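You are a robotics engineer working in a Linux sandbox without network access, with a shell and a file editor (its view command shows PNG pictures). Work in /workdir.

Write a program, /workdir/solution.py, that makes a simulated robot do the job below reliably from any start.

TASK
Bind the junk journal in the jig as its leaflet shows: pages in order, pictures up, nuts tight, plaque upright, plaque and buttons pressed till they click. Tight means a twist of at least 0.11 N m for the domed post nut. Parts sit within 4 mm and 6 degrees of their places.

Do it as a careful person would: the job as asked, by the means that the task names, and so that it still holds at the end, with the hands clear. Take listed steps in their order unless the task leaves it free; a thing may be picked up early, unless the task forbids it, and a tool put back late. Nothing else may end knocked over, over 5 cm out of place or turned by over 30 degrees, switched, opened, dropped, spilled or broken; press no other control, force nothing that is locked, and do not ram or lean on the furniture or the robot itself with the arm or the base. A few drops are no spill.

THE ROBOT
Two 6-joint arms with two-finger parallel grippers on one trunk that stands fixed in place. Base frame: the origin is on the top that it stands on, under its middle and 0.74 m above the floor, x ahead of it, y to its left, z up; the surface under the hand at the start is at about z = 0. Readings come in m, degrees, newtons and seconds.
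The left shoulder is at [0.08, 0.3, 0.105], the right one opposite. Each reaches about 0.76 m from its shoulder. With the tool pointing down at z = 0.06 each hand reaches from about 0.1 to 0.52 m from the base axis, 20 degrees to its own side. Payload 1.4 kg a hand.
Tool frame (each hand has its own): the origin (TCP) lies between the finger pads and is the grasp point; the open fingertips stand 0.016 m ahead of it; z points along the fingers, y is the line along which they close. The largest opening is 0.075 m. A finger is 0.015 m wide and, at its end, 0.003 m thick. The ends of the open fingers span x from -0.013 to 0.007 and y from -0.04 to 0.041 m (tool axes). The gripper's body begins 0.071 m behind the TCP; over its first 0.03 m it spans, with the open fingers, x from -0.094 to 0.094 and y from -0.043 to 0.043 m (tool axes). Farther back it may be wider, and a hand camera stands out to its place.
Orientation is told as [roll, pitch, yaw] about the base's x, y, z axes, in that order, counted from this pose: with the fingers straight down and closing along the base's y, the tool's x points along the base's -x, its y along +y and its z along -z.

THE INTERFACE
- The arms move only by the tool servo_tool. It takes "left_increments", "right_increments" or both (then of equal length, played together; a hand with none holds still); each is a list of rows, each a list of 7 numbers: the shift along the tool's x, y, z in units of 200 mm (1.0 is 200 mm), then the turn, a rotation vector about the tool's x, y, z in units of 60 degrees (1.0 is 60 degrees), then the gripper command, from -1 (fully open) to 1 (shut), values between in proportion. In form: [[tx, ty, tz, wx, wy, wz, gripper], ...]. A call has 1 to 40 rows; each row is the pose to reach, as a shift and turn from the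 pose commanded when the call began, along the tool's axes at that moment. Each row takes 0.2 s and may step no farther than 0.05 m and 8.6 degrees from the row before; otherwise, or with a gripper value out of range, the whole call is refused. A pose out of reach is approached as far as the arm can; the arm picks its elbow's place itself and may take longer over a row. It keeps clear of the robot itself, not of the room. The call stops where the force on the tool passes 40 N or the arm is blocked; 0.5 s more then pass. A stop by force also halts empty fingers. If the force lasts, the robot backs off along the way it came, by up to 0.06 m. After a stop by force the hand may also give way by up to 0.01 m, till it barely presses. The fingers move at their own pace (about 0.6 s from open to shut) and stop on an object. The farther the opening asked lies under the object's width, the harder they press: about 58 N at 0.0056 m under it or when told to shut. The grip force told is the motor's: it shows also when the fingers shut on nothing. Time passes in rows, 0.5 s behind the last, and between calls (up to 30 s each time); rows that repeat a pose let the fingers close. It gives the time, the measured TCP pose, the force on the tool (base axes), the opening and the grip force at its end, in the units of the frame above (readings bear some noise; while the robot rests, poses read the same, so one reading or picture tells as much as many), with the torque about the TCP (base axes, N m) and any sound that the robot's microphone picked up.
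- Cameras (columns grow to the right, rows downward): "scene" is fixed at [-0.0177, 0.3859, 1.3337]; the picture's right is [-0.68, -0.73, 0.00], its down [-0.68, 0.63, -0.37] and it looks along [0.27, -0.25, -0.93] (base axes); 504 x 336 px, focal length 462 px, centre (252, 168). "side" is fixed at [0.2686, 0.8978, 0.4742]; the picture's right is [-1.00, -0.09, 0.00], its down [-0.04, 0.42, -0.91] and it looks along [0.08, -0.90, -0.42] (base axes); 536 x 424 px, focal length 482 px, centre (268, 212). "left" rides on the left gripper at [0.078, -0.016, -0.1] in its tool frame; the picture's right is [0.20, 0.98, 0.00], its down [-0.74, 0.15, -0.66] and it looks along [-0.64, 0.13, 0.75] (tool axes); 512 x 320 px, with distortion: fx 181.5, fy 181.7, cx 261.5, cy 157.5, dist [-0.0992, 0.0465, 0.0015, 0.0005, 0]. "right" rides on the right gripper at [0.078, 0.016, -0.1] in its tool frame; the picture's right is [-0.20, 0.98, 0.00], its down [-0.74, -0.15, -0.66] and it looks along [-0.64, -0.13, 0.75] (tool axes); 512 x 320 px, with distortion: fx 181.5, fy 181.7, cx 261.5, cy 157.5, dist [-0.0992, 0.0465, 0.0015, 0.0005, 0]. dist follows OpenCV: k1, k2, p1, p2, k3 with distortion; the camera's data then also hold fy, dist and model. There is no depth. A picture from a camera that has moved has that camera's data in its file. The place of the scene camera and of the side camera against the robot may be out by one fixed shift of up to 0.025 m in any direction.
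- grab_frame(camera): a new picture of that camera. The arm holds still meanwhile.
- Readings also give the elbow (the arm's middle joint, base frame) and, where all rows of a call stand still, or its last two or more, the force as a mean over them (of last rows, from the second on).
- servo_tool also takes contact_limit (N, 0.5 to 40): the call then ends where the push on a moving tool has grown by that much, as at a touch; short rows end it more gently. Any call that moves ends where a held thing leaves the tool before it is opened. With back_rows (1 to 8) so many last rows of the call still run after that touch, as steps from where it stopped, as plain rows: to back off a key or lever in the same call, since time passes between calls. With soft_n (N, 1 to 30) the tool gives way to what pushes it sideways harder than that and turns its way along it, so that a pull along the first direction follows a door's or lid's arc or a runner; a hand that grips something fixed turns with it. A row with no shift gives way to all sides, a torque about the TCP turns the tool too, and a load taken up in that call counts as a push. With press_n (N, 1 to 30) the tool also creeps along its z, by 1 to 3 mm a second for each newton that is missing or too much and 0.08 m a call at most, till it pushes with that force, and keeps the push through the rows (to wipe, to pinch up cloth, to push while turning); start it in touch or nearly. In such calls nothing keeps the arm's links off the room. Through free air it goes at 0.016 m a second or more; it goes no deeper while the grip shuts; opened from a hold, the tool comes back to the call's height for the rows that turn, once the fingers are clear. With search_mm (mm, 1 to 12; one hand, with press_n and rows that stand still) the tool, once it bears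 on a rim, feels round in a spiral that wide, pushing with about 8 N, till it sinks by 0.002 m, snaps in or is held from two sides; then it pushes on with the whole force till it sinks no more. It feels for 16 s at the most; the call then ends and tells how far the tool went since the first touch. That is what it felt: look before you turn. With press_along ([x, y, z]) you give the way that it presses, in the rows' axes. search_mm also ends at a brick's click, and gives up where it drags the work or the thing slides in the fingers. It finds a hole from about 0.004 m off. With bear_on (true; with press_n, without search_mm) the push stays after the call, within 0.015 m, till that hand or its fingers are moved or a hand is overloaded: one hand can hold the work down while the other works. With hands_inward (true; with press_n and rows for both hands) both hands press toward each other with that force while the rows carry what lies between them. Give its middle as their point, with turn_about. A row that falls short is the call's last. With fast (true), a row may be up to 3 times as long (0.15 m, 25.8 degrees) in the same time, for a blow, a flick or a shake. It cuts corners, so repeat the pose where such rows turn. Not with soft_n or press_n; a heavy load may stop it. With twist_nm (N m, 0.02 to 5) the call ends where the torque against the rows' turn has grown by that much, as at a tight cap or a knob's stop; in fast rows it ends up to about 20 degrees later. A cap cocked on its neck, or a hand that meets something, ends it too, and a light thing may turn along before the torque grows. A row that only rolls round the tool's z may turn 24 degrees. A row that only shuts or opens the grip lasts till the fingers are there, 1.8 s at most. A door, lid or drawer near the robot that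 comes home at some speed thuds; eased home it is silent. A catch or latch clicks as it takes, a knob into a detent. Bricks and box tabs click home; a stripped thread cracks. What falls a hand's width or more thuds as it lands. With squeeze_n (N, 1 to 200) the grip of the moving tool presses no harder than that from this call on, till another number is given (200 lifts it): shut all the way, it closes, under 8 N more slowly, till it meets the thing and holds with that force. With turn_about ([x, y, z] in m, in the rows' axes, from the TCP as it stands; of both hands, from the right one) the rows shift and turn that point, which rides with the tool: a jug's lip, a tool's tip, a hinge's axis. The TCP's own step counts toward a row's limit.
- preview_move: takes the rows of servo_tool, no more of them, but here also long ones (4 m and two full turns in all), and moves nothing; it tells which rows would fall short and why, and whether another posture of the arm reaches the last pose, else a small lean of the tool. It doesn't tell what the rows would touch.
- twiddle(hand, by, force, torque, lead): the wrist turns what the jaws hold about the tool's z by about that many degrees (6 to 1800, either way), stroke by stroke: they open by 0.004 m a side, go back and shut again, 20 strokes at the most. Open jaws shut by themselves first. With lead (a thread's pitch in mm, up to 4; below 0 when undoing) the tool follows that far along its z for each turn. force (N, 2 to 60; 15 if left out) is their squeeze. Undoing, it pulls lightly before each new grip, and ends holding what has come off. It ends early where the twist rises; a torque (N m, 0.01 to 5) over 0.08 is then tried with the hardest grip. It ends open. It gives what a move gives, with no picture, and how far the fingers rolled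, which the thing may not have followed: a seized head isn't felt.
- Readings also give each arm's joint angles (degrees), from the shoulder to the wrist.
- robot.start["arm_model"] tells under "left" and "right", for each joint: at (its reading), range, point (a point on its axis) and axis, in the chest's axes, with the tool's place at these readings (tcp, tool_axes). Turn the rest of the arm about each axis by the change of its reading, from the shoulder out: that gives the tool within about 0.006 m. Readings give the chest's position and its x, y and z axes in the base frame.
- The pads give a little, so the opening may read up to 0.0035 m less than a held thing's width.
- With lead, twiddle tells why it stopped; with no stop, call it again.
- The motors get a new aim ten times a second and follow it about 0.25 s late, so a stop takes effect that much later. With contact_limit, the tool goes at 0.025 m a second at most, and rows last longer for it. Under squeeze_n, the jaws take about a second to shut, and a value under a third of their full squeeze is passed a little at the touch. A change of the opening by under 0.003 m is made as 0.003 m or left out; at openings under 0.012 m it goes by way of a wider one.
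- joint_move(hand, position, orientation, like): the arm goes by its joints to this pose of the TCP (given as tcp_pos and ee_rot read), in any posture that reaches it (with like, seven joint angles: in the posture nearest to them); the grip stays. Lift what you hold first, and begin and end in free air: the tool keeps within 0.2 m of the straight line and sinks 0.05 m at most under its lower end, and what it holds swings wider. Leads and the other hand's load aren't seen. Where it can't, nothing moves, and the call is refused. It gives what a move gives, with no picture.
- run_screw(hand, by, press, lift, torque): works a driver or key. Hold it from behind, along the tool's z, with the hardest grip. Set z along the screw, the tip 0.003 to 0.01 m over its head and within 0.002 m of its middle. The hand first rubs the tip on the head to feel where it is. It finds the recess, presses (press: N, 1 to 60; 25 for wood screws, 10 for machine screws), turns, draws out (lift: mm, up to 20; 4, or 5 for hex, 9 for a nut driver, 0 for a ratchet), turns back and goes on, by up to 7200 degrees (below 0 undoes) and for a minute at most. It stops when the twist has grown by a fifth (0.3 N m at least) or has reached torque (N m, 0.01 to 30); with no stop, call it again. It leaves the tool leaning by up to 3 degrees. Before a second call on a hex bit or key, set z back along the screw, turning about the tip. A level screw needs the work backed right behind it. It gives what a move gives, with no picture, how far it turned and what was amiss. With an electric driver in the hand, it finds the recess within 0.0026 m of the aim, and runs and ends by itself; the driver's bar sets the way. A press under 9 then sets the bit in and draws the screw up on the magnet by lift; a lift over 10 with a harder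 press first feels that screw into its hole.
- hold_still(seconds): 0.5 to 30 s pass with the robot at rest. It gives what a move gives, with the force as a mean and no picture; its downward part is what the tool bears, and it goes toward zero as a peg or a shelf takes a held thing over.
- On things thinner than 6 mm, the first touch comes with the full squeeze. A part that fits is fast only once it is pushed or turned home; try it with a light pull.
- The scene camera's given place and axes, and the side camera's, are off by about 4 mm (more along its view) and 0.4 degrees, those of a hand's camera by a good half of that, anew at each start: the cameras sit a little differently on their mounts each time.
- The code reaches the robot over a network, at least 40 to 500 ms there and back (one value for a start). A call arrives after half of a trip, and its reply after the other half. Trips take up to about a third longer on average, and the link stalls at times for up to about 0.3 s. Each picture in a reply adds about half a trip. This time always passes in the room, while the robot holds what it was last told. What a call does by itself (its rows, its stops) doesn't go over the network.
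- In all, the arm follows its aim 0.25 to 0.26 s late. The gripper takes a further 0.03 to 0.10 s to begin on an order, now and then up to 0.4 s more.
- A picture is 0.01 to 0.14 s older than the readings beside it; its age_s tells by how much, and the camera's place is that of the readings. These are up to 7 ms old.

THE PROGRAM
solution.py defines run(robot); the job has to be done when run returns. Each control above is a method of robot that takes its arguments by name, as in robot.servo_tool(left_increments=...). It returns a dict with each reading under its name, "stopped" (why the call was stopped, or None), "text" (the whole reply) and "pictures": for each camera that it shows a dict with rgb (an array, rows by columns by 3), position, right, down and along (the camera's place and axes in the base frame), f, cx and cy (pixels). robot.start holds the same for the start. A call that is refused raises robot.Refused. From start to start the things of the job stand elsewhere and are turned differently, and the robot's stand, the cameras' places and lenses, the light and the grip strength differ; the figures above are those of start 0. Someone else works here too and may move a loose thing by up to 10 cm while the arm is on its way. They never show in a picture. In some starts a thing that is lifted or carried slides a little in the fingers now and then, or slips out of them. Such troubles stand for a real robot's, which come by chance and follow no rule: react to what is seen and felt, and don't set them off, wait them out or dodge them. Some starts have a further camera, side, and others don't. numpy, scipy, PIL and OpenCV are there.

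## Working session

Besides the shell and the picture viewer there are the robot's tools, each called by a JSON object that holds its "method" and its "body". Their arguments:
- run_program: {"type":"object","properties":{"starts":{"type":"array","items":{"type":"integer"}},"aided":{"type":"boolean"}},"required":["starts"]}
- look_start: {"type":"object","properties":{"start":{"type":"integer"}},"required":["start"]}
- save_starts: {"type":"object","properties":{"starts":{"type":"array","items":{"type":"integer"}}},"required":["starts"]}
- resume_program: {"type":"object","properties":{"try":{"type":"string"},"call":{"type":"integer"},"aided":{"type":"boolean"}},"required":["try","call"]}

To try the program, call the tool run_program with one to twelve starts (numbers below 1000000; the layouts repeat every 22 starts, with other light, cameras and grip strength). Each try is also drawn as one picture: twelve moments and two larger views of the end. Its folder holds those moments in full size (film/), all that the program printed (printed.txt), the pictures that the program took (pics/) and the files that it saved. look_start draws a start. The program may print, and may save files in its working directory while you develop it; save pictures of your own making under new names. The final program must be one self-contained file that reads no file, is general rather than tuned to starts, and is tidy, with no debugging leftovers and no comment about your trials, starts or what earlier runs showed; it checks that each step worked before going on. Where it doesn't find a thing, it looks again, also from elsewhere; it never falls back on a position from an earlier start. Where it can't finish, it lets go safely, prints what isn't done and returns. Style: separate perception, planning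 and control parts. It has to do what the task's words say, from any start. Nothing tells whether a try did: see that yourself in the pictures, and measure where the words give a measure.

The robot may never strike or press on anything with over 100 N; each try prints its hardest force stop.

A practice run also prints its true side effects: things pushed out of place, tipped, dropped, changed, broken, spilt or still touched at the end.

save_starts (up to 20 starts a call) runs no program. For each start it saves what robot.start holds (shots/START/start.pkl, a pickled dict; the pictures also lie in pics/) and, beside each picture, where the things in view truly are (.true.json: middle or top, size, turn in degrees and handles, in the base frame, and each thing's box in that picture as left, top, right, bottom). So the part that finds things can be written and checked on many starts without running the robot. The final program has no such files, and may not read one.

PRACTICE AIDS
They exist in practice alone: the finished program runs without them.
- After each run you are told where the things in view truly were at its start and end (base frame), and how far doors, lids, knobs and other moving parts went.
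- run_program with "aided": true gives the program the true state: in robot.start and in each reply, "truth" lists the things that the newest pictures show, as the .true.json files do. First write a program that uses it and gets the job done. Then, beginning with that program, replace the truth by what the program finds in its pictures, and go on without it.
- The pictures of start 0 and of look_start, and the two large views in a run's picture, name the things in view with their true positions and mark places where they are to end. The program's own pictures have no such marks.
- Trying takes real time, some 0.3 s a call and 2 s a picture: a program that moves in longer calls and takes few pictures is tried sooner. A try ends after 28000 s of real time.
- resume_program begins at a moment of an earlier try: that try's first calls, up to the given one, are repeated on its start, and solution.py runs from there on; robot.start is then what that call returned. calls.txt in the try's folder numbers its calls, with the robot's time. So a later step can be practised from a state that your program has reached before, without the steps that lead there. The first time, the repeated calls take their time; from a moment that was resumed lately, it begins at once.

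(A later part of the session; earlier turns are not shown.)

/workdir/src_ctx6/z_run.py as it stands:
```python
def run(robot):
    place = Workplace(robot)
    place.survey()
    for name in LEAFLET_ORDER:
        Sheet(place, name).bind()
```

```bash
cd /workdir && cat src/f_control.py src/g_task.py src/z_run.py
```

```text
# =============================================================================
# Control
# =============================================================================

FRICTION_LEAD = np.array([0.2, 0.33, 0.45, 0.4, 0.42, 0.4])
PARKED = np.array([0.0, -20.0, 100.0, 65.0, 90.0, 0.0])
RESTS = np.array([[swing, *bend, 90.0, 0.0] for swing in range(-60, 61, 15)
                  for bend in (PARKED[1:4], (-45, 115, 75), (-35, 85, 80), (-60, 130, 50))])
JOINT_STIFFNESS = np.array([1.4, 1.4, 1.4, 0.175, 0.175, 0.175])
MOST_ROWS = 40


def persist(step, recover=lambda: None, times=4, troubles=(Trouble, ValueError)):
    """Does a step; after a trouble it recovers and does the step anew, up to that many times in all."""
    for _ in range(times - 1):
        try:
            return step()
        except troubles as trouble:
            print("again, because", trouble)
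            note("AGAIN", trouble, "" if isinstance(trouble, Trouble) else __import__("traceback").format_exc())  #DBG
            recover()
    return step()


class Lag:
    """Running estimate of how far (degrees) each joint stays behind its command, by sag and by friction."""

    def __init__(self):
        self.x, self.doubt = np.r_[np.zeros(6), FRICTION_LEAD], np.diag(np.repeat([0.15, 0.1], 6) ** 2)

    def at(self, heading):
        return self.x[:6] + self.x[6:] * heading

    def learn(self, error, heading, J, travelled):
        """One step of a Kalman filter; J is the arm's Jacobian, through which the scatter of its aim comes."""
        self.doubt += np.diag(np.repeat([0.08, 0.03], 6) ** 2) * min(travelled + 0.03, 1)
        scatter = np.linalg.solve(J, np.diag(np.repeat([0.0005, 0.002], 3)))
        H = np.c_[np.eye(6), np.diag(heading)]
        spread = H @ self.doubt @ H.T + scatter @ scatter.T + np.diag((0.08 + 0.4 * (1 - np.abs(heading))) ** 2)
        gain = self.doubt @ H.T @ np.linalg.inv(spread)
        self.x += gain @ np.clip(error, -2, 2)
        self.doubt -= gain @ H @ self.doubt


class Arm:
    """One arm. Its commands lead the wanted readings by what friction and sag hold back."""

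    def __init__(self, rig, hand):
        self.rig, self.hand, self.width, self.load = rig, hand, MAX_OPENING, NO_BALLS
        self.read(rig.robot.start)
        self.model = ArmModel(hand, inverse(forward(hand, self.q)) @ told_pose(rig.robot.start["pictures"][hand]))
        self.lag, self.empty_force = Lag(), 0.0
        self.lose_command()

    def read(self, reply):
        self.reply, self.q, self.opening = reply, joints_read(self.hand, reply), reply[self.hand + "_opening"]

    @property
    def tool(self):
        return self.model.tool(self.q)

    @property
    def carried(self):
        return np.vstack([hand_balls(self.hand, self.opening), self.load])

    def balls(self, with_load=True):
        return np.vstack(arm_balls(self.model, self.q, self.carried if with_load else hand_balls(self.hand, self.opening)))

    @property
    def holding(self):
        """Shut on even a thin card, the fingers press harder than when they are shut on nothing."""
        force = self.reply[self.hand + "_gripper_force"]
        return force > (4 if self.opening > 0.002 else self.empty_force + 7)

    def check_load(self):
        if len(self.load) and not self.holding:
            raise Trouble(f"the {self.hand} hand has lost what it held")

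    def feel_empty(self):
        self.grip(0.0)
        self.grip(0.0)
        self.empty_force = self.reply[self.hand + "_gripper_force"]

    def lose_command(self):
        """After a stop the commanded pose is known only roughly."""
        self.goal, self.heading, self.command, self.in_step = self.q, np.zeros(6), forward(self.hand, self.q), False

    def get_in_step(self):
        """Makes the pose as it reads the commanded one; for free air only."""
        if not self.in_step:
            self.lose_command()
            self.rig.call("joint_move", hand=self.hand, position=list(self.reply[self.hand + "_tcp_pos"]),
                          orientation=list(self.reply[self.hand + "_ee_rot"]))
            self.in_step = True

    def aim(self, q):
        self.heading = np.clip(self.heading + (q - self.goal) / 0.15, -1, 1)
        self.goal = q
        return forward(self.hand, q + self.lag.at(self.heading))

    def send(self, aims, **options):
        """Plays commanded poses and returns why the call stopped, if it did."""
        steps = [difference(self.command, T) for T in aims]
        rows = [[*(d[:3] / 0.2).tolist(), *(np.degrees(d[3:]) / 60).tolist(), 1 - 2 * self.width / MAX_OPENING] for d in steps]
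        self.command = aims[-1]
        reply = self.rig.call("servo_tool", **{self.hand + "_increments": rows}, **options)
        stopped = reply["stopped"] or ("out of reach" if "out of reach" in reply["text"] else None)
        if stopped:
            self.lose_command()
        return stopped

    def follow(self, postures, free=True, **options):
        """Goes through the postures, one a row, and learns from the error that is left in free air."""
        before, aims = self.q, [self.command]
        for q in postures:
            origin = aims[-1]
            d = difference(origin, self.aim(q))
            count = int(max(norm(d[:3]) / 0.048, np.degrees(norm(d[3:])) / 8.3)) + 1
            aims += [origin @ nudge(d * n / count) for n in range(1, count + 1)]
        for n in range(1, len(aims), MOST_ROWS):
            stopped = self.send(aims[n:n + MOST_ROWS], **options)
            if stopped:
                raise Stop(f"the {self.hand} arm was stopped: {stopped}")
        note("move", self.hand[0], len(postures), "q", self.q.round(0), "err", (self.goal - self.q).round(2), "hd", self.heading.round(1), "mm", (1e3 * (self.model.tool(self.goal) - self.tool)[:3, 3]).round(1), self.lag.x.round(2))  #DBG
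        if free and self.in_step and norm(self.shortfall) < 0.012:
            self.lag.learn(self.goal - self.q, self.heading, jacobian(self.hand, self.q), effort(before, self.q))

    @property
    def shortfall(self):
        """The way from where the tool is to where it was sent."""
        return (self.model.tool(self.goal) - self.tool)[:3, 3]

    def glide(self, *poses, step=0.008, free=True):
        """Moves the tool along straight lines through the poses."""
        postures = self.goal[None]
        for T in poses:
            postures = np.vstack([postures, straight_way(self.model, postures[-1], T, step)])
            if joint_room(postures[1:]).min() < min(0, joint_room(self.goal) - 0.5):
                raise Trouble(f"the {self.hand} arm can't go straight there")
        self.follow(postures[1:], free)

    def withdraw(self, distance, space=None):
        """Draws the hand back along its fingers as far as the joints allow, and the space if one is given."""
        postures = straight_way(self.model, self.goal, backed(self.tool, distance), 0.007)
        able = joint_room(postures) > 0
        if space:
            able &= space.clearance(postures) > min(space.clearance(self.q[None])[0] - 0.003, 0.008)
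        if able[0]:
            self.follow(postures[np.minimum.accumulate(able)], free=space is None)

    def grip(self, width):
        self.width = float(width)
        self.send([self.command] * 2)

    def push(self, rest, point, force):
        """From the posture `rest`, bears straight down on a point with about that force, by the joints' own springs."""
        torques = np.degrees(jacobian(self.hand, rest, point)[:3].T @ (-force * Z))
        pressed = np.clip(rest + torques / JOINT_STIFFNESS, JOINT_RANGE[:, 0] + 1.5, JOINT_RANGE[:, 1] - 1.5)
        self.follow(np.linspace(self.goal, pressed, 4)[1:], free=False)

    def twist(self, postures, torque):
        """Turns what is held through the postures; tells whether it bore that torque before their end."""
        try:
            self.follow(postures, free=False, twist_nm=torque)
        except Stop as stop:
            return "torque" in str(stop)
        return False

    def look(self, fine=False):
        """A picture from the hand; `fine` counts only the slender ends of the fingers as hiding things."""
        picture = self.rig.picture(self.hand)
        self.q = joints_for(self.hand, told_pose(picture) @ inverse(self.model.told_mount))
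        balls = self.rig.balls()
        if fine:
            balls = np.vstack([self.rig.arms[other(self.hand)].balls(), placed(self.tool, fine_hand_balls(self.hand, self.opening))])
        return View(picture, self.tool @ self.model.mount, balls)


class Rig:
    """The robot with both of its arms."""

    def __init__(self, robot):
        self.robot, self.sounds = robot, []
        self.arms = {hand: Arm(self, hand) for hand in HANDS}
        self.models = {hand: arm.model for hand, arm in self.arms.items()}

    def call(self, name, **arguments):
        try:
            reply = getattr(self.robot, name)(**arguments)
        except self.robot.Refused as refusal:
            for arm in self.arms.values():
                arm.lose_command()
            raise Trouble(f"{name} was refused: {refusal}") from refusal
        for arm in self.arms.values():
            arm.read(reply)
        self.sounds += [line for line in reply["text"].splitlines() if line.startswith("heard")]
        return reply

    def heard(self, *sounds):
        return any(sound in line for line in self.sounds for sound in sounds)

    def picture(self, camera):
        return self.robot.grab_frame(camera=camera)["pictures"][camera]

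    def balls(self):
        return np.vstack([arm.balls(with_load=False) for arm in self.arms.values()])

    def scene(self, picture=None):
        picture = picture or self.picture("scene")
        return View(picture, told_pose(picture), self.balls())

    def space(self, arm, boxes):
        return Space(arm.model, arm.carried, boxes, self.arms[other(arm.hand)].balls())

    def travel(self, arm, q, boxes, make_way=True):
        """Takes an arm to a posture round all obstacles; if allowed, the other arm goes out of the way."""
        def go():
            arm.get_in_step()
            if make_way:
                self.make_way(arm, q[None], boxes)
            try:
                way = self.space(arm, boxes).route(arm.goal, q)
            except Trouble:
                if not make_way:
                    raise
                self.make_way(arm, np.linspace(arm.goal, q, 6), boxes, 0.12)
                way = self.space(arm, boxes).route(arm.goal, q)
            arm.follow(self.space(arm, boxes).paced(way))

        if not joint_room(q) > 0:
            raise Trouble(f"the place is out of the {arm.hand} arm's reach")
        persist(go, arm.check_load, 3, Stop)

    def make_way(self, arm, postures, boxes, gap=0.055):
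        """Puts the other arm to rest elsewhere if it is nearer than `gap` to this arm in one of the postures."""
        idle = self.arms[other(arm.hand)]
        swept = np.concatenate(arm_balls(arm.model, postures, arm.carried), -2).reshape(-1, 4)
        if ball_gap(idle.balls(), swept) < gap:
            room = np.minimum(Space(idle.model, idle.carried, [], swept).gaps(RESTS)[:, -1], gap + 0.05)
            clearance = np.minimum(self.space(idle, boxes).clearance(RESTS), 0.04)
            self.travel(idle, RESTS[np.argmax(room + 5 * clearance - 0.02 * effort(RESTS, PARKED))], boxes, False)
# =============================================================================
# The job: getting to know the bench
# =============================================================================

GOOD_MATCH = 0.3


class Workplace:
    """The robot at the bench: finds the jig and the rack, and learns from the jig how the arms truly stand."""

    def __init__(self, robot):
        self.rig = Rig(robot)
        self.arms, self.bench = self.rig.arms, None

    def travel(self, arm, q, make_way=True, **boxes):
        self.rig.travel(arm, q, obstacles(self.bench, **boxes), make_way)

    def make_way(self, arm, poses):
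        self.rig.make_way(arm, arm.model.joints(np.array(poses)), obstacles(self.bench))

    def back_off(self, arm):
        """Draws a hand back from whatever it is at, as far as there is room."""
        arm.withdraw(STAND_OFF, self.rig.space(arm, obstacles(self.bench, open_rack=True)))
        arm.get_in_step()

    def look_from(self, arm, sights, near=None, shun=()):
        """A picture with one of the sights, from near the posture `near` and unlike those in `shun`."""
        tried = list(shun)

        def look():
            space = self.rig.space(arm, obstacles(self.bench))
            tried.append(best_viewpoint(space, arm.q if near is None else near, sights, tried, len(tried)))
            self.travel(arm, tried[-1], make_way=False)
            return arm.look()

        return persist(look, times=3)

    def survey(self):
        view = self.rig.scene(self.rig.robot.start["pictures"]["scene"])
        jig = find_on_table(view, jig_shape(), ((0.15, 0.45), (-0.36, 0.24)), [0], 3)
        self.bench = Bench(flat_pose((*jig.T[:2, 3], 0), 0))
        x, y = jig.T[:2, 3]
        rack = find_on_table(view, rack_shape(self.bench.leans), ((x - 0.1, x + 0.19), (y - 0.3, y - 0.16)), range(-30, 31, 6), 6)
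        self.bench.rack = level(rack.T)
        note("scene jig", jig.T[:3, 3], jig.match, "rack", rack.T[:3, 3], yaw_of(rack.T), rack.match)  #DBG
        for arm in self.arms.values():
            self.travel(arm, PARKED, make_way=False)
            arm.feel_empty()
        for arm in self.arms.values():
            persist(lambda: self.calibrate(arm), times=2)
            self.travel(arm, PARKED)
        self.find_rack()

    def find_rack(self):
        """Looks down on the rack, and searches round its last place if it isn't there."""
        bench, visited = self.bench, []
        points = apply(bench.rack, [0.1 * Z, *itertools.product((-0.13, 0.13), (-0.05, 0.05), (0.04, 0.16))])
        for n in range(4):
            arm = self.arms["left" if n == 2 else "right"]
            sights = [Sight(points, side * bench.rack[:3, 1] + 1.5 * Z, 25, (0.22 + 0.02 * n, 0.33)) for side in (-1, 1)]
            view = self.look_from(arm, sights, shun=visited)
            visited.append(arm.q)
            fit = locate_rack(view, bench, 0.008)
            if fit.match < GOOD_MATCH + 0.1:
                area = [(middle - 0.11, middle + 0.11) for middle in bench.rack[:2, 3]]
                found = find_on_table(view, rack_shape(bench.leans), area, yaw_of(bench.rack) + np.arange(-30, 31, 5), 10)
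                fit = max(fit, found or fit, key=lambda fit: fit.support.sum())
            show(fit, "findrack")  #DBG
            if fit.match > GOOD_MATCH:
                bench.rack = level(fit.T)
                return
        raise Trouble("the rack was not found")

    def calibrate(self, arm):
        visited = []
        for n, bearing in enumerate((0, 180, 240, 300, 0, 60, 120)):
            towards = Z + min(n, 0.7) * turn(Z, bearing) @ X
            sight = Sight(jig_points(self.bench), towards, 35, (0.24, 0.3) if n < 2 else (0.16, 0.25))
            view = self.look_from(arm, [sight], shun=visited)
            visited.append(arm.q)
            known = len(arm.model.sightings)
            fit = locate_jig(view, self.bench, *((0.015, 3) if known == 0 else (0.006, 2) if known < 4 else (0.003, 1)))
            show(fit, "cal", arm.hand)  #DBG
            if fit.match > GOOD_MATCH:
                if not any(model.sightings for model in self.rig.models.values()):
                    shift = (fit.T - self.bench.jig)[:3, 3] * [1, 1, 0]
                    self.bench.jig, self.bench.rack = shifted(self.bench.jig, shift), shifted(self.bench.rack, shift)
                self.learn(arm, view, fit)
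        if len(arm.model.sightings) < 5:
            raise Trouble(f"the {arm.hand} hand's camera doesn't see the jig well")

    def learn(self, arm, view, fit):
        """Corrects the view and the arm's model by a fit of the jig."""
        view.T = self.bench.jig @ inverse(fit.T) @ view.T
        arm.model.learn(arm.q, view.T, self.bench.jig)
        note("learnt", arm.hand, "left over", np.round(apart(view.T, arm.tool @ arm.model.mount), 4), "zero", arm.model.zero.round(1), "seat", (arm.model.mount - arm.model.told_mount)[:3, 3].round(4))  #DBG

    def clear(self):
        """Puts down whatever a hand still holds, and takes both hands away from the work."""
        for arm in sorted(self.arms.values(), key=lambda arm: len(arm.load)):
            try:
                if len(arm.load):
                    self.travel(arm, plan_put_away(Space(arm.model, arm.carried, obstacles(self.bench)), self.bench, arm.load))
                    arm.grip(arm.opening + 0.02)
                    arm.load = NO_BALLS
                    self.back_off(arm)
                self.travel(arm, PARKED)
            except Trouble as trouble:
                print(f"the {arm.hand} arm stays where it is:", trouble)
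def run(robot):
    place = Workplace(robot)
    to_do = [f"{name} sheet" for name in LEAFLET_ORDER] + [kind for kind, _ in PART_ORDER]
    try:
        place.survey()
        for name in LEAFLET_ORDER:
            DEV["checkpoint"](place, f"s{len(place.bench.laid)}")  #DBG
            Sheet(place, name).bind()
            del to_do[0]
        DEV["checkpoint"](place, "s11")  #DBG
        lookout = Lookout(place)
        lookout.find_tray()
        for kind, spot in PART_ORDER:
            DEV["checkpoint"](lookout, f"p{len(place.bench.mounted)}")  #DBG
            Piece(place, lookout, kind, spot).mount()
            del to_do[0]
        print("The journal is bound.")
    except (Trouble, ValueError) as trouble:
        note("GAVE UP", __import__("traceback").format_exc())  #DBG
        print(f"Not done: {', '.join(to_do)}; {trouble}.")
    if place.bench:
        place.clear()
```

```bash
cd /workdir && cat src/i_parts.py
```

```text
# =============================================================================
# The job: strip, washers, nuts, plaque and buttons
# =============================================================================


class Lookout:
    """Finds the small parts, also when they have been moved or dropped."""

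    def __init__(self, place):
        self.place, self.bench, self.looks, self.searched = place, place.bench, 0, False

    def look(self, sight):
        def look():
            self.looks += 1
            postures = {hand: arm.q for hand, arm in self.place.arms.items()}
            hand, q = best_lookout(self.place.rig.models, self.bench, postures, sight, self.looks)
            arm = self.place.arms[hand]
            if arm.width > 0:
                arm.grip(0.0)
            self.place.travel(arm, q)
            return arm.look()

        return persist(look, times=3)

    def find_tray(self):
        points = apply(self.bench.jig, [0.2 * Y, *itertools.product((-0.18, 0, 0.18), (0.1, 0.31), (0,))])
        for _ in range(4):
            view = self.look(Sight(points, Z, 20, (0.27, 0.35)))
            fit = find_tray(view, self.bench)
            show(fit, "tray")  #DBG
            if fit is not None and fit.match > GOOD_MATCH:
                self.bench.tray = level(fit.T)
                self.bench.take_in(view)
                for part in self.bench.tray_parts():
                    self.bench.expect(part)
                return
        raise Trouble("the tray was not found")

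    def search(self, kind):
        """Looks over all the table round the jig, for the sake of a part of that kind."""
        if kind in ("strip", "washer"):
            self.find_tray()
        self.searched, unseen = True, table_points(self.bench)
        enough = 0.015 * len(unseen)
        for _ in range(9):
            if len(unseen) < enough:
                break
            patch = next_patch(self.bench, unseen)
            view = self.look(Sight(patch, Z, 20, (0.25, 0.32)))
            self.bench.take_in(view)
            if kind == "strip":
                self.bench.hints += spot_strip(view, self.bench, patch[0])
            show_view(view, "survey", len(unseen))  #DBG
            seen = np.all([view_quality(view, self.bench, unseen + 0.007 * d) > 0.4 for d in (X, Y, -X, -Y)], 0)
            unseen = unseen[~seen & (np.linalg.norm(unseen - patch[0], axis=1) > 0.02)]
        note("hints", [(h.look, round(float(h.strength), 1), (h.T - self.bench.jig)[:2, 3].round(3).tolist()) for h in self.bench.hints])  #DBG

    def inspect(self, kind, hint):
        """Looks closely at a hint, from a little away from the jig, and returns the part if it is one of that kind."""
        point = hint.T[:3, 3]
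        away = unit((point - self.bench.jig[:3, 3]) * [1, 1, 0] + 1e-6)
        view = self.look(Sight(point + 0.025 * np.array([0 * X, X, Y, -X, -Y]), Z + 0.1 * away, 12, (0.15, 0.22)))
        if kind != "strip":
            self.bench.forget(hint.look, point)
        self.bench.take_in(view)
        near = [new for new in self.bench.hints if new.look == hint.look and norm((new.T - hint.T)[:2, 3]) < 0.013]
        return identify(view, self.bench, kind, max(near, key=lambda new: new.strength, default=hint).T)

    def find(self, kind):
        """The part of that kind to take next."""
        if kind == "nut" and not self.searched:
            self.search(kind)
        for again in (True, True, False):
            tried = []
            while len(tried) < 5:
                hints = [hint for hint in self.bench.hints if hint.look == LOOKS[kind]
                         and all(norm((hint.T - old.T)[:2, 3]) > 0.013 for old in tried)]
                if not hints:
                    break
                tried.append(max(hints, key=lambda hint: hint.strength))
                part = self.inspect(kind, tried[-1])
                if part is not None:
                    return part
            if again:
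                self.search(kind)
        raise Trouble(f"no {kind} was found")


class Piece:
    """Brings one small part home on the journal."""

    def __init__(self, place, lookout, kind, spot):
        self.place, self.lookout, self.bench, self.models = place, lookout, place.bench, place.rig.models
        self.kind, self.spot, self.seat = kind, spot, seat_of(place.bench, kind, spot)
        self.arm = self.hold = self.width = self.part = None
        self.failed, self.grasp = [], None

    def mount(self):
        seat = persist(self.bring, self.recover, 5)
        if self.kind == "nut":
            self.screw_down(seat)
        self.let_go(0.008)
        self.bench.mounted.append(Part(self.kind, self.seat))
        persist(lambda: self.arm.withdraw(APPROACH), self.arm.get_in_step, 2)
        show(refit_part(self.arm.look(fine=True), self.bench.without_last(), Part(self.kind, self.seat), 0.0015, 0.001, 0, 2), "home_" + self.kind)  #DBG

    def bring(self):
        """Takes the part, setting it down for a better hold where that is needed, and puts it on its pin."""
        for _ in range(4):
            self.grasp = None
            self.part = self.lookout.find(self.kind)
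            self.grasp = plan_grasp(self.models, self.bench, self.part, self.seat, self.failed)
            self.pick(self.part, self.grasp)
            if self.grasp.final:
                return self.fit_on()
            self.set_down()
        raise Trouble(f"no good hold on the {self.kind} was found")

    def recover(self):
        """After a trouble: leaves the part on the table, and takes the hand away."""
        if self.grasp is None:
            return
        self.failed.append(self.grasp.hold)
        if self.hold is not None and self.arm.holding:
            self.arm.glide(shifted(self.arm.tool, 0.02 * Z), free=False)
            self.set_down()
        else:
            self.let_go()
            self.place.back_off(self.arm)

    def taken(self, hold):
        self.hold, self.arm.load = hold, part_balls(self.kind, inverse(hold))

    def let_go(self, room=FINGER_ROOM):
        self.arm.grip(self.width + room)
        self.hold, self.arm.load = None, NO_BALLS

    def pick(self, part, grasp):
        self.arm, self.width, hold = self.place.arms[grasp.hold.hand], grasp.width, grasp.hold.T
        arm, bench = self.arm, self.bench
        note("grasp", self.kind, arm.hand, grasp.final, "tip", apply(hold, FINGER_REACH * Z) * 1e3, "tool z", (part.T @ hold)[:3, 2].round(2))  #DBG
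        arm.grip(grasp.width + FINGER_ROOM)
        self.place.make_way(arm, [backed(part.T @ hold, APPROACH), part.T @ hold])
        self.place.travel(arm, arm.model.joints(backed(part.T @ hold, APPROACH)))
        view = arm.look(fine=True)
        if view_quality(view, bench, part_middle(part) + 0.007 * np.array([X, Y, -X, -Y])).min() > 0:
            fit = refit_part(view, bench, part, 0.0025, 0.0003, 0, 2)
            show(fit, "ready_" + self.kind)  #DBG
            if fit.match < PART_MATCH:
                raise Trouble(f"the {self.kind} isn't where it was")
            part = Part(self.kind, fit.T)
        arm.glide(backed(part.T @ hold, 0.02))
        arm.glide(part.T @ hold, step=0.004, free=False)
        part = Part(self.kind, shifted(part.T, self.touch_down(part.T @ hold) * Z))
        show_view(arm.look(), "at_" + self.kind, (arm.tool - part.T @ hold)[:3, 3] * 1e3)  #DBG
        held = inverse(arm.tool) @ part.T
        arm.grip(0.0)
        note("gripped", arm.opening, arm.reply[arm.hand + "_gripper_force"])  #DBG
        if not arm.holding or abs(arm.opening + 0.001 - grasp.width) > 0.004:
            raise Trouble(f"the fingers missed the {self.kind}")
        held[1, 3] = inverse(hold)[1, 3]
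        self.taken(inverse(held))
        bench.forget(LOOKS[self.kind], part_middle(part))
        arm.glide(backed(arm.tool, 0.012), step=0.004, free=False)
        arm.withdraw(APPROACH - 0.012)

    def touch_down(self, tool):
        """Feels with the fingertips for the ground just under them, and returns how much higher it is than thought."""
        arm = self.arm
        tips = placed(tool, fine_hand_balls(arm.hand, arm.width))
        gap = (tips[:, 2] - tips[:, 3] - self.bench.ground(tips[:, :3])).min()
        if gap > 0.004:
            return 0.0
        for beyond in (0.0035, 0.006):
            arm.glide(shifted(tool, -(gap + beyond) * Z), step=0.003, free=False)
            if arm.shortfall[2] < -0.002:
                break
        rise = float(np.clip((arm.tool - tool)[2, 3] + gap, -0.004, 0.003))
        note("touch", "gap", gap * 1e3, "rise", rise * 1e3, "short", arm.shortfall * 1e3)  #DBG
        arm.glide(shifted(tool, rise * Z), step=0.003, free=False)
        return rise

    def set_down(self):
        arm = self.arm
        T = plan_set_down(self.models, self.bench, self.part, Grasp(Hold(arm.hand, self.hold), self.width, False), self.seat)
        tool = T @ self.hold
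        self.place.make_way(arm, [backed(tool, APPROACH), tool])
        self.place.travel(arm, arm.model.joints(backed(tool, APPROACH)))
        arm.glide(backed(tool, 0.015))
        arm.glide(shifted(tool, -0.002 * Z), step=0.004, free=False)
        show_view(arm.look(), "down_" + self.kind, arm.shortfall * 1e3)  #DBG
        self.let_go()
        self.bench.expect(Part(self.kind, T))
        arm.withdraw(APPROACH)

    def fit_on(self):
        """Puts the held part on its pin, presses it home if it is one that snaps, and returns its seat as it is turned."""
        arm = self.arm
        seat = best_seat(arm.model, self.bench, self.kind, self.seat, self.hold, self.width)[0]
        snaps = self.kind in ("button", "plaque")
        on_top = shifted(seat, (STUD_HEIGHT if snaps else POST_TOP - seat[2, 3]) * Z)
        self.place.make_way(arm, [shifted(on_top, HOVER * Z) @ self.hold, seat @ self.hold])
        self.place.travel(arm, arm.model.joints(shifted(on_top, HOVER * Z) @ self.hold))
        for side in (1, -1, 1):
            self.sight()
            self.place.rig.sounds.clear()
            if self.thread(on_top, side) and (not snaps or self.snap()):
                return seat
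            arm.glide(shifted(arm.tool, 0.008 * Z), shifted(on_top, HOVER * Z) @ self.hold, step=0.005, free=False)
            arm.get_in_step()
        raise Trouble(f"the {self.kind} doesn't go on")

    def sight(self):
        """Looks past the held part at the jig, and corrects both the arm's model and the hold."""
        arm, bench = self.arm, self.bench
        arm.check_load()
        view = arm.look(fine=True)
        carried = inverse(view.T) @ arm.tool
        fit = locate_jig(view, bench, around=[(arm.tool @ inverse(self.hold), part_shape(self.kind))])
        show(fit, "jig")  #DBG
        if fit.match > GOOD_MATCH - 0.08:
            self.place.learn(arm, view, fit)
        tool = view.T @ carried
        fits = [locate_in_hand(view, bench, Part(self.kind, tool @ inverse(self.hold)), tool, slip) for slip in (0.0015, 0.005)]
        held = fits[fits[1].match > fits[0].match + 0.07]
        show(held, "held_" + self.kind, "tilt", tilt_of(held.T), [round(f.match, 2) for f in fits])  #DBG
        if held.match > PART_MATCH:
            self.taken(inverse(held.T) @ arm.tool)

    def land(self, T, depth, stir=()):
        """Lifts the part a little, takes it over the pose T and sends it that far below; returns its shift from T."""
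        arm, below = self.arm, shifted(T, -depth * Z)
        here = arm.tool @ inverse(self.hold)
        lifted, above = shifted(here, max(T[2, 3] + 0.0035 - here[2, 3], 0) * Z), shifted(T, 0.0035 * Z)
        poses = [lifted, lifted, above, above, below, *(below @ motion for motion in stir)]
        arm.glide(*(each @ self.hold for each in poses), step=0.003, free=False)
        return (arm.tool @ inverse(self.hold) - T)[:3, 3]

    def thread(self, on_top, side):
        """Feels for the pin's top with the part held aside, then pecks about till the part sinks below that height."""
        depth, least = SINKING[self.kind]
        aside = 0.004 * side * unit((on_top @ self.hold)[:3, 1] * [1, 1, 0])
        rim = self.land(shifted(on_top, aside), 0.008)[2]
        note("rim", rim * 1e3, self.arm.reply[self.arm.hand + "_wrist_force"])  #DBG
        on_top, missed = shifted(on_top, rim * Z), []
        while len(missed) < 9:
            aim = next_peck(missed)
            stir = stirring(0.002, 1.2 * (self.kind == "strip")) if missed and self.kind in ("strip", "washer", "nut") else ()
            landed = aim + self.land(shifted(on_top, aim), depth, stir)
            note("peck", (aim * 1e3).round(1), (landed * 1e3).round(1), self.arm.reply[self.arm.hand + "_wrist_force"])  #DBG
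            if landed[2] < -least or self.place.rig.heard("snap", "click"):
                return True
            missed.append(landed)
        return False

    def snap(self):
        """Presses harder and harder till the part is heard to snap in."""
        arm, rig = self.arm, self.place.rig
        rest, point = arm.q, apply(arm.tool, inverse(self.hold)[:3, 3])
        for force in (12, 19, 26, 32, 38):
            if not rig.heard("snap", "click"):
                with suppress(Stop):
                    arm.push(rest, point, force)
                note("pushed", force, ((arm.tool - arm.model.tool(rest))[:3, 3] * 1e3).round(1), arm.reply[arm.hand + "_wrist_force"], arm.reply[arm.hand + "_wrist_torque"], rig.sounds)  #DBG
        arm.follow(np.linspace(arm.goal, rest, 3)[1:], free=False)
        return rig.heard("snap", "click")

    def screw_down(self, seat):
        """Turns the nut stroke by stroke till two strokes running end on the twist that it takes."""
        arm = self.arm
        angles = stroke_angles(arm.model, self.bench, seat, self.hold, self.width)
        start, turned, tight = (arm.tool @ inverse(self.hold))[2, 3] - seat[2, 3] - 0.0005, 0, 0

        def way(angles):
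            height = start - min(THREAD_LEAD * turned / 360, 0.003)
            return arm.model.joints(shifted(seat @ pose(R=turns(2, angles)), height * Z) @ self.hold)

        def angle():
            return angles[np.argmin(effort(way(angles), arm.q))]

        while turned < 4000:
            if turned:
                arm.grip(self.width + 0.008)
                arm.get_in_step()
                with suppress(Stop):
                    arm.follow(way(np.arange(angle(), min(angle() + 48 if tight else 360, angles[0]) + 1, STROKE_STEP)), free=False)
                arm.grip(0.0)
                if not arm.holding:
                    raise Trouble("the nut has come off its post")
            first = angle()
            stroke = np.arange(first, angles[-1] - 1, -3)[:16] if tight else angles[angles <= first]
            tight = tight + 1 if arm.twist(way(stroke), TIGHT) else 0
            turned += max(first - angle(), STROKE_STEP)
            note("stroke", turned, tight, angles[[0, -1]], ((arm.tool @ inverse(self.hold) - seat)[:3, 3] * 1e3).round(1), arm.reply[arm.hand + "_wrist_torque"])  #DBG
            if tight == 2:
                return
        raise Trouble("the nut doesn't get tight")
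```

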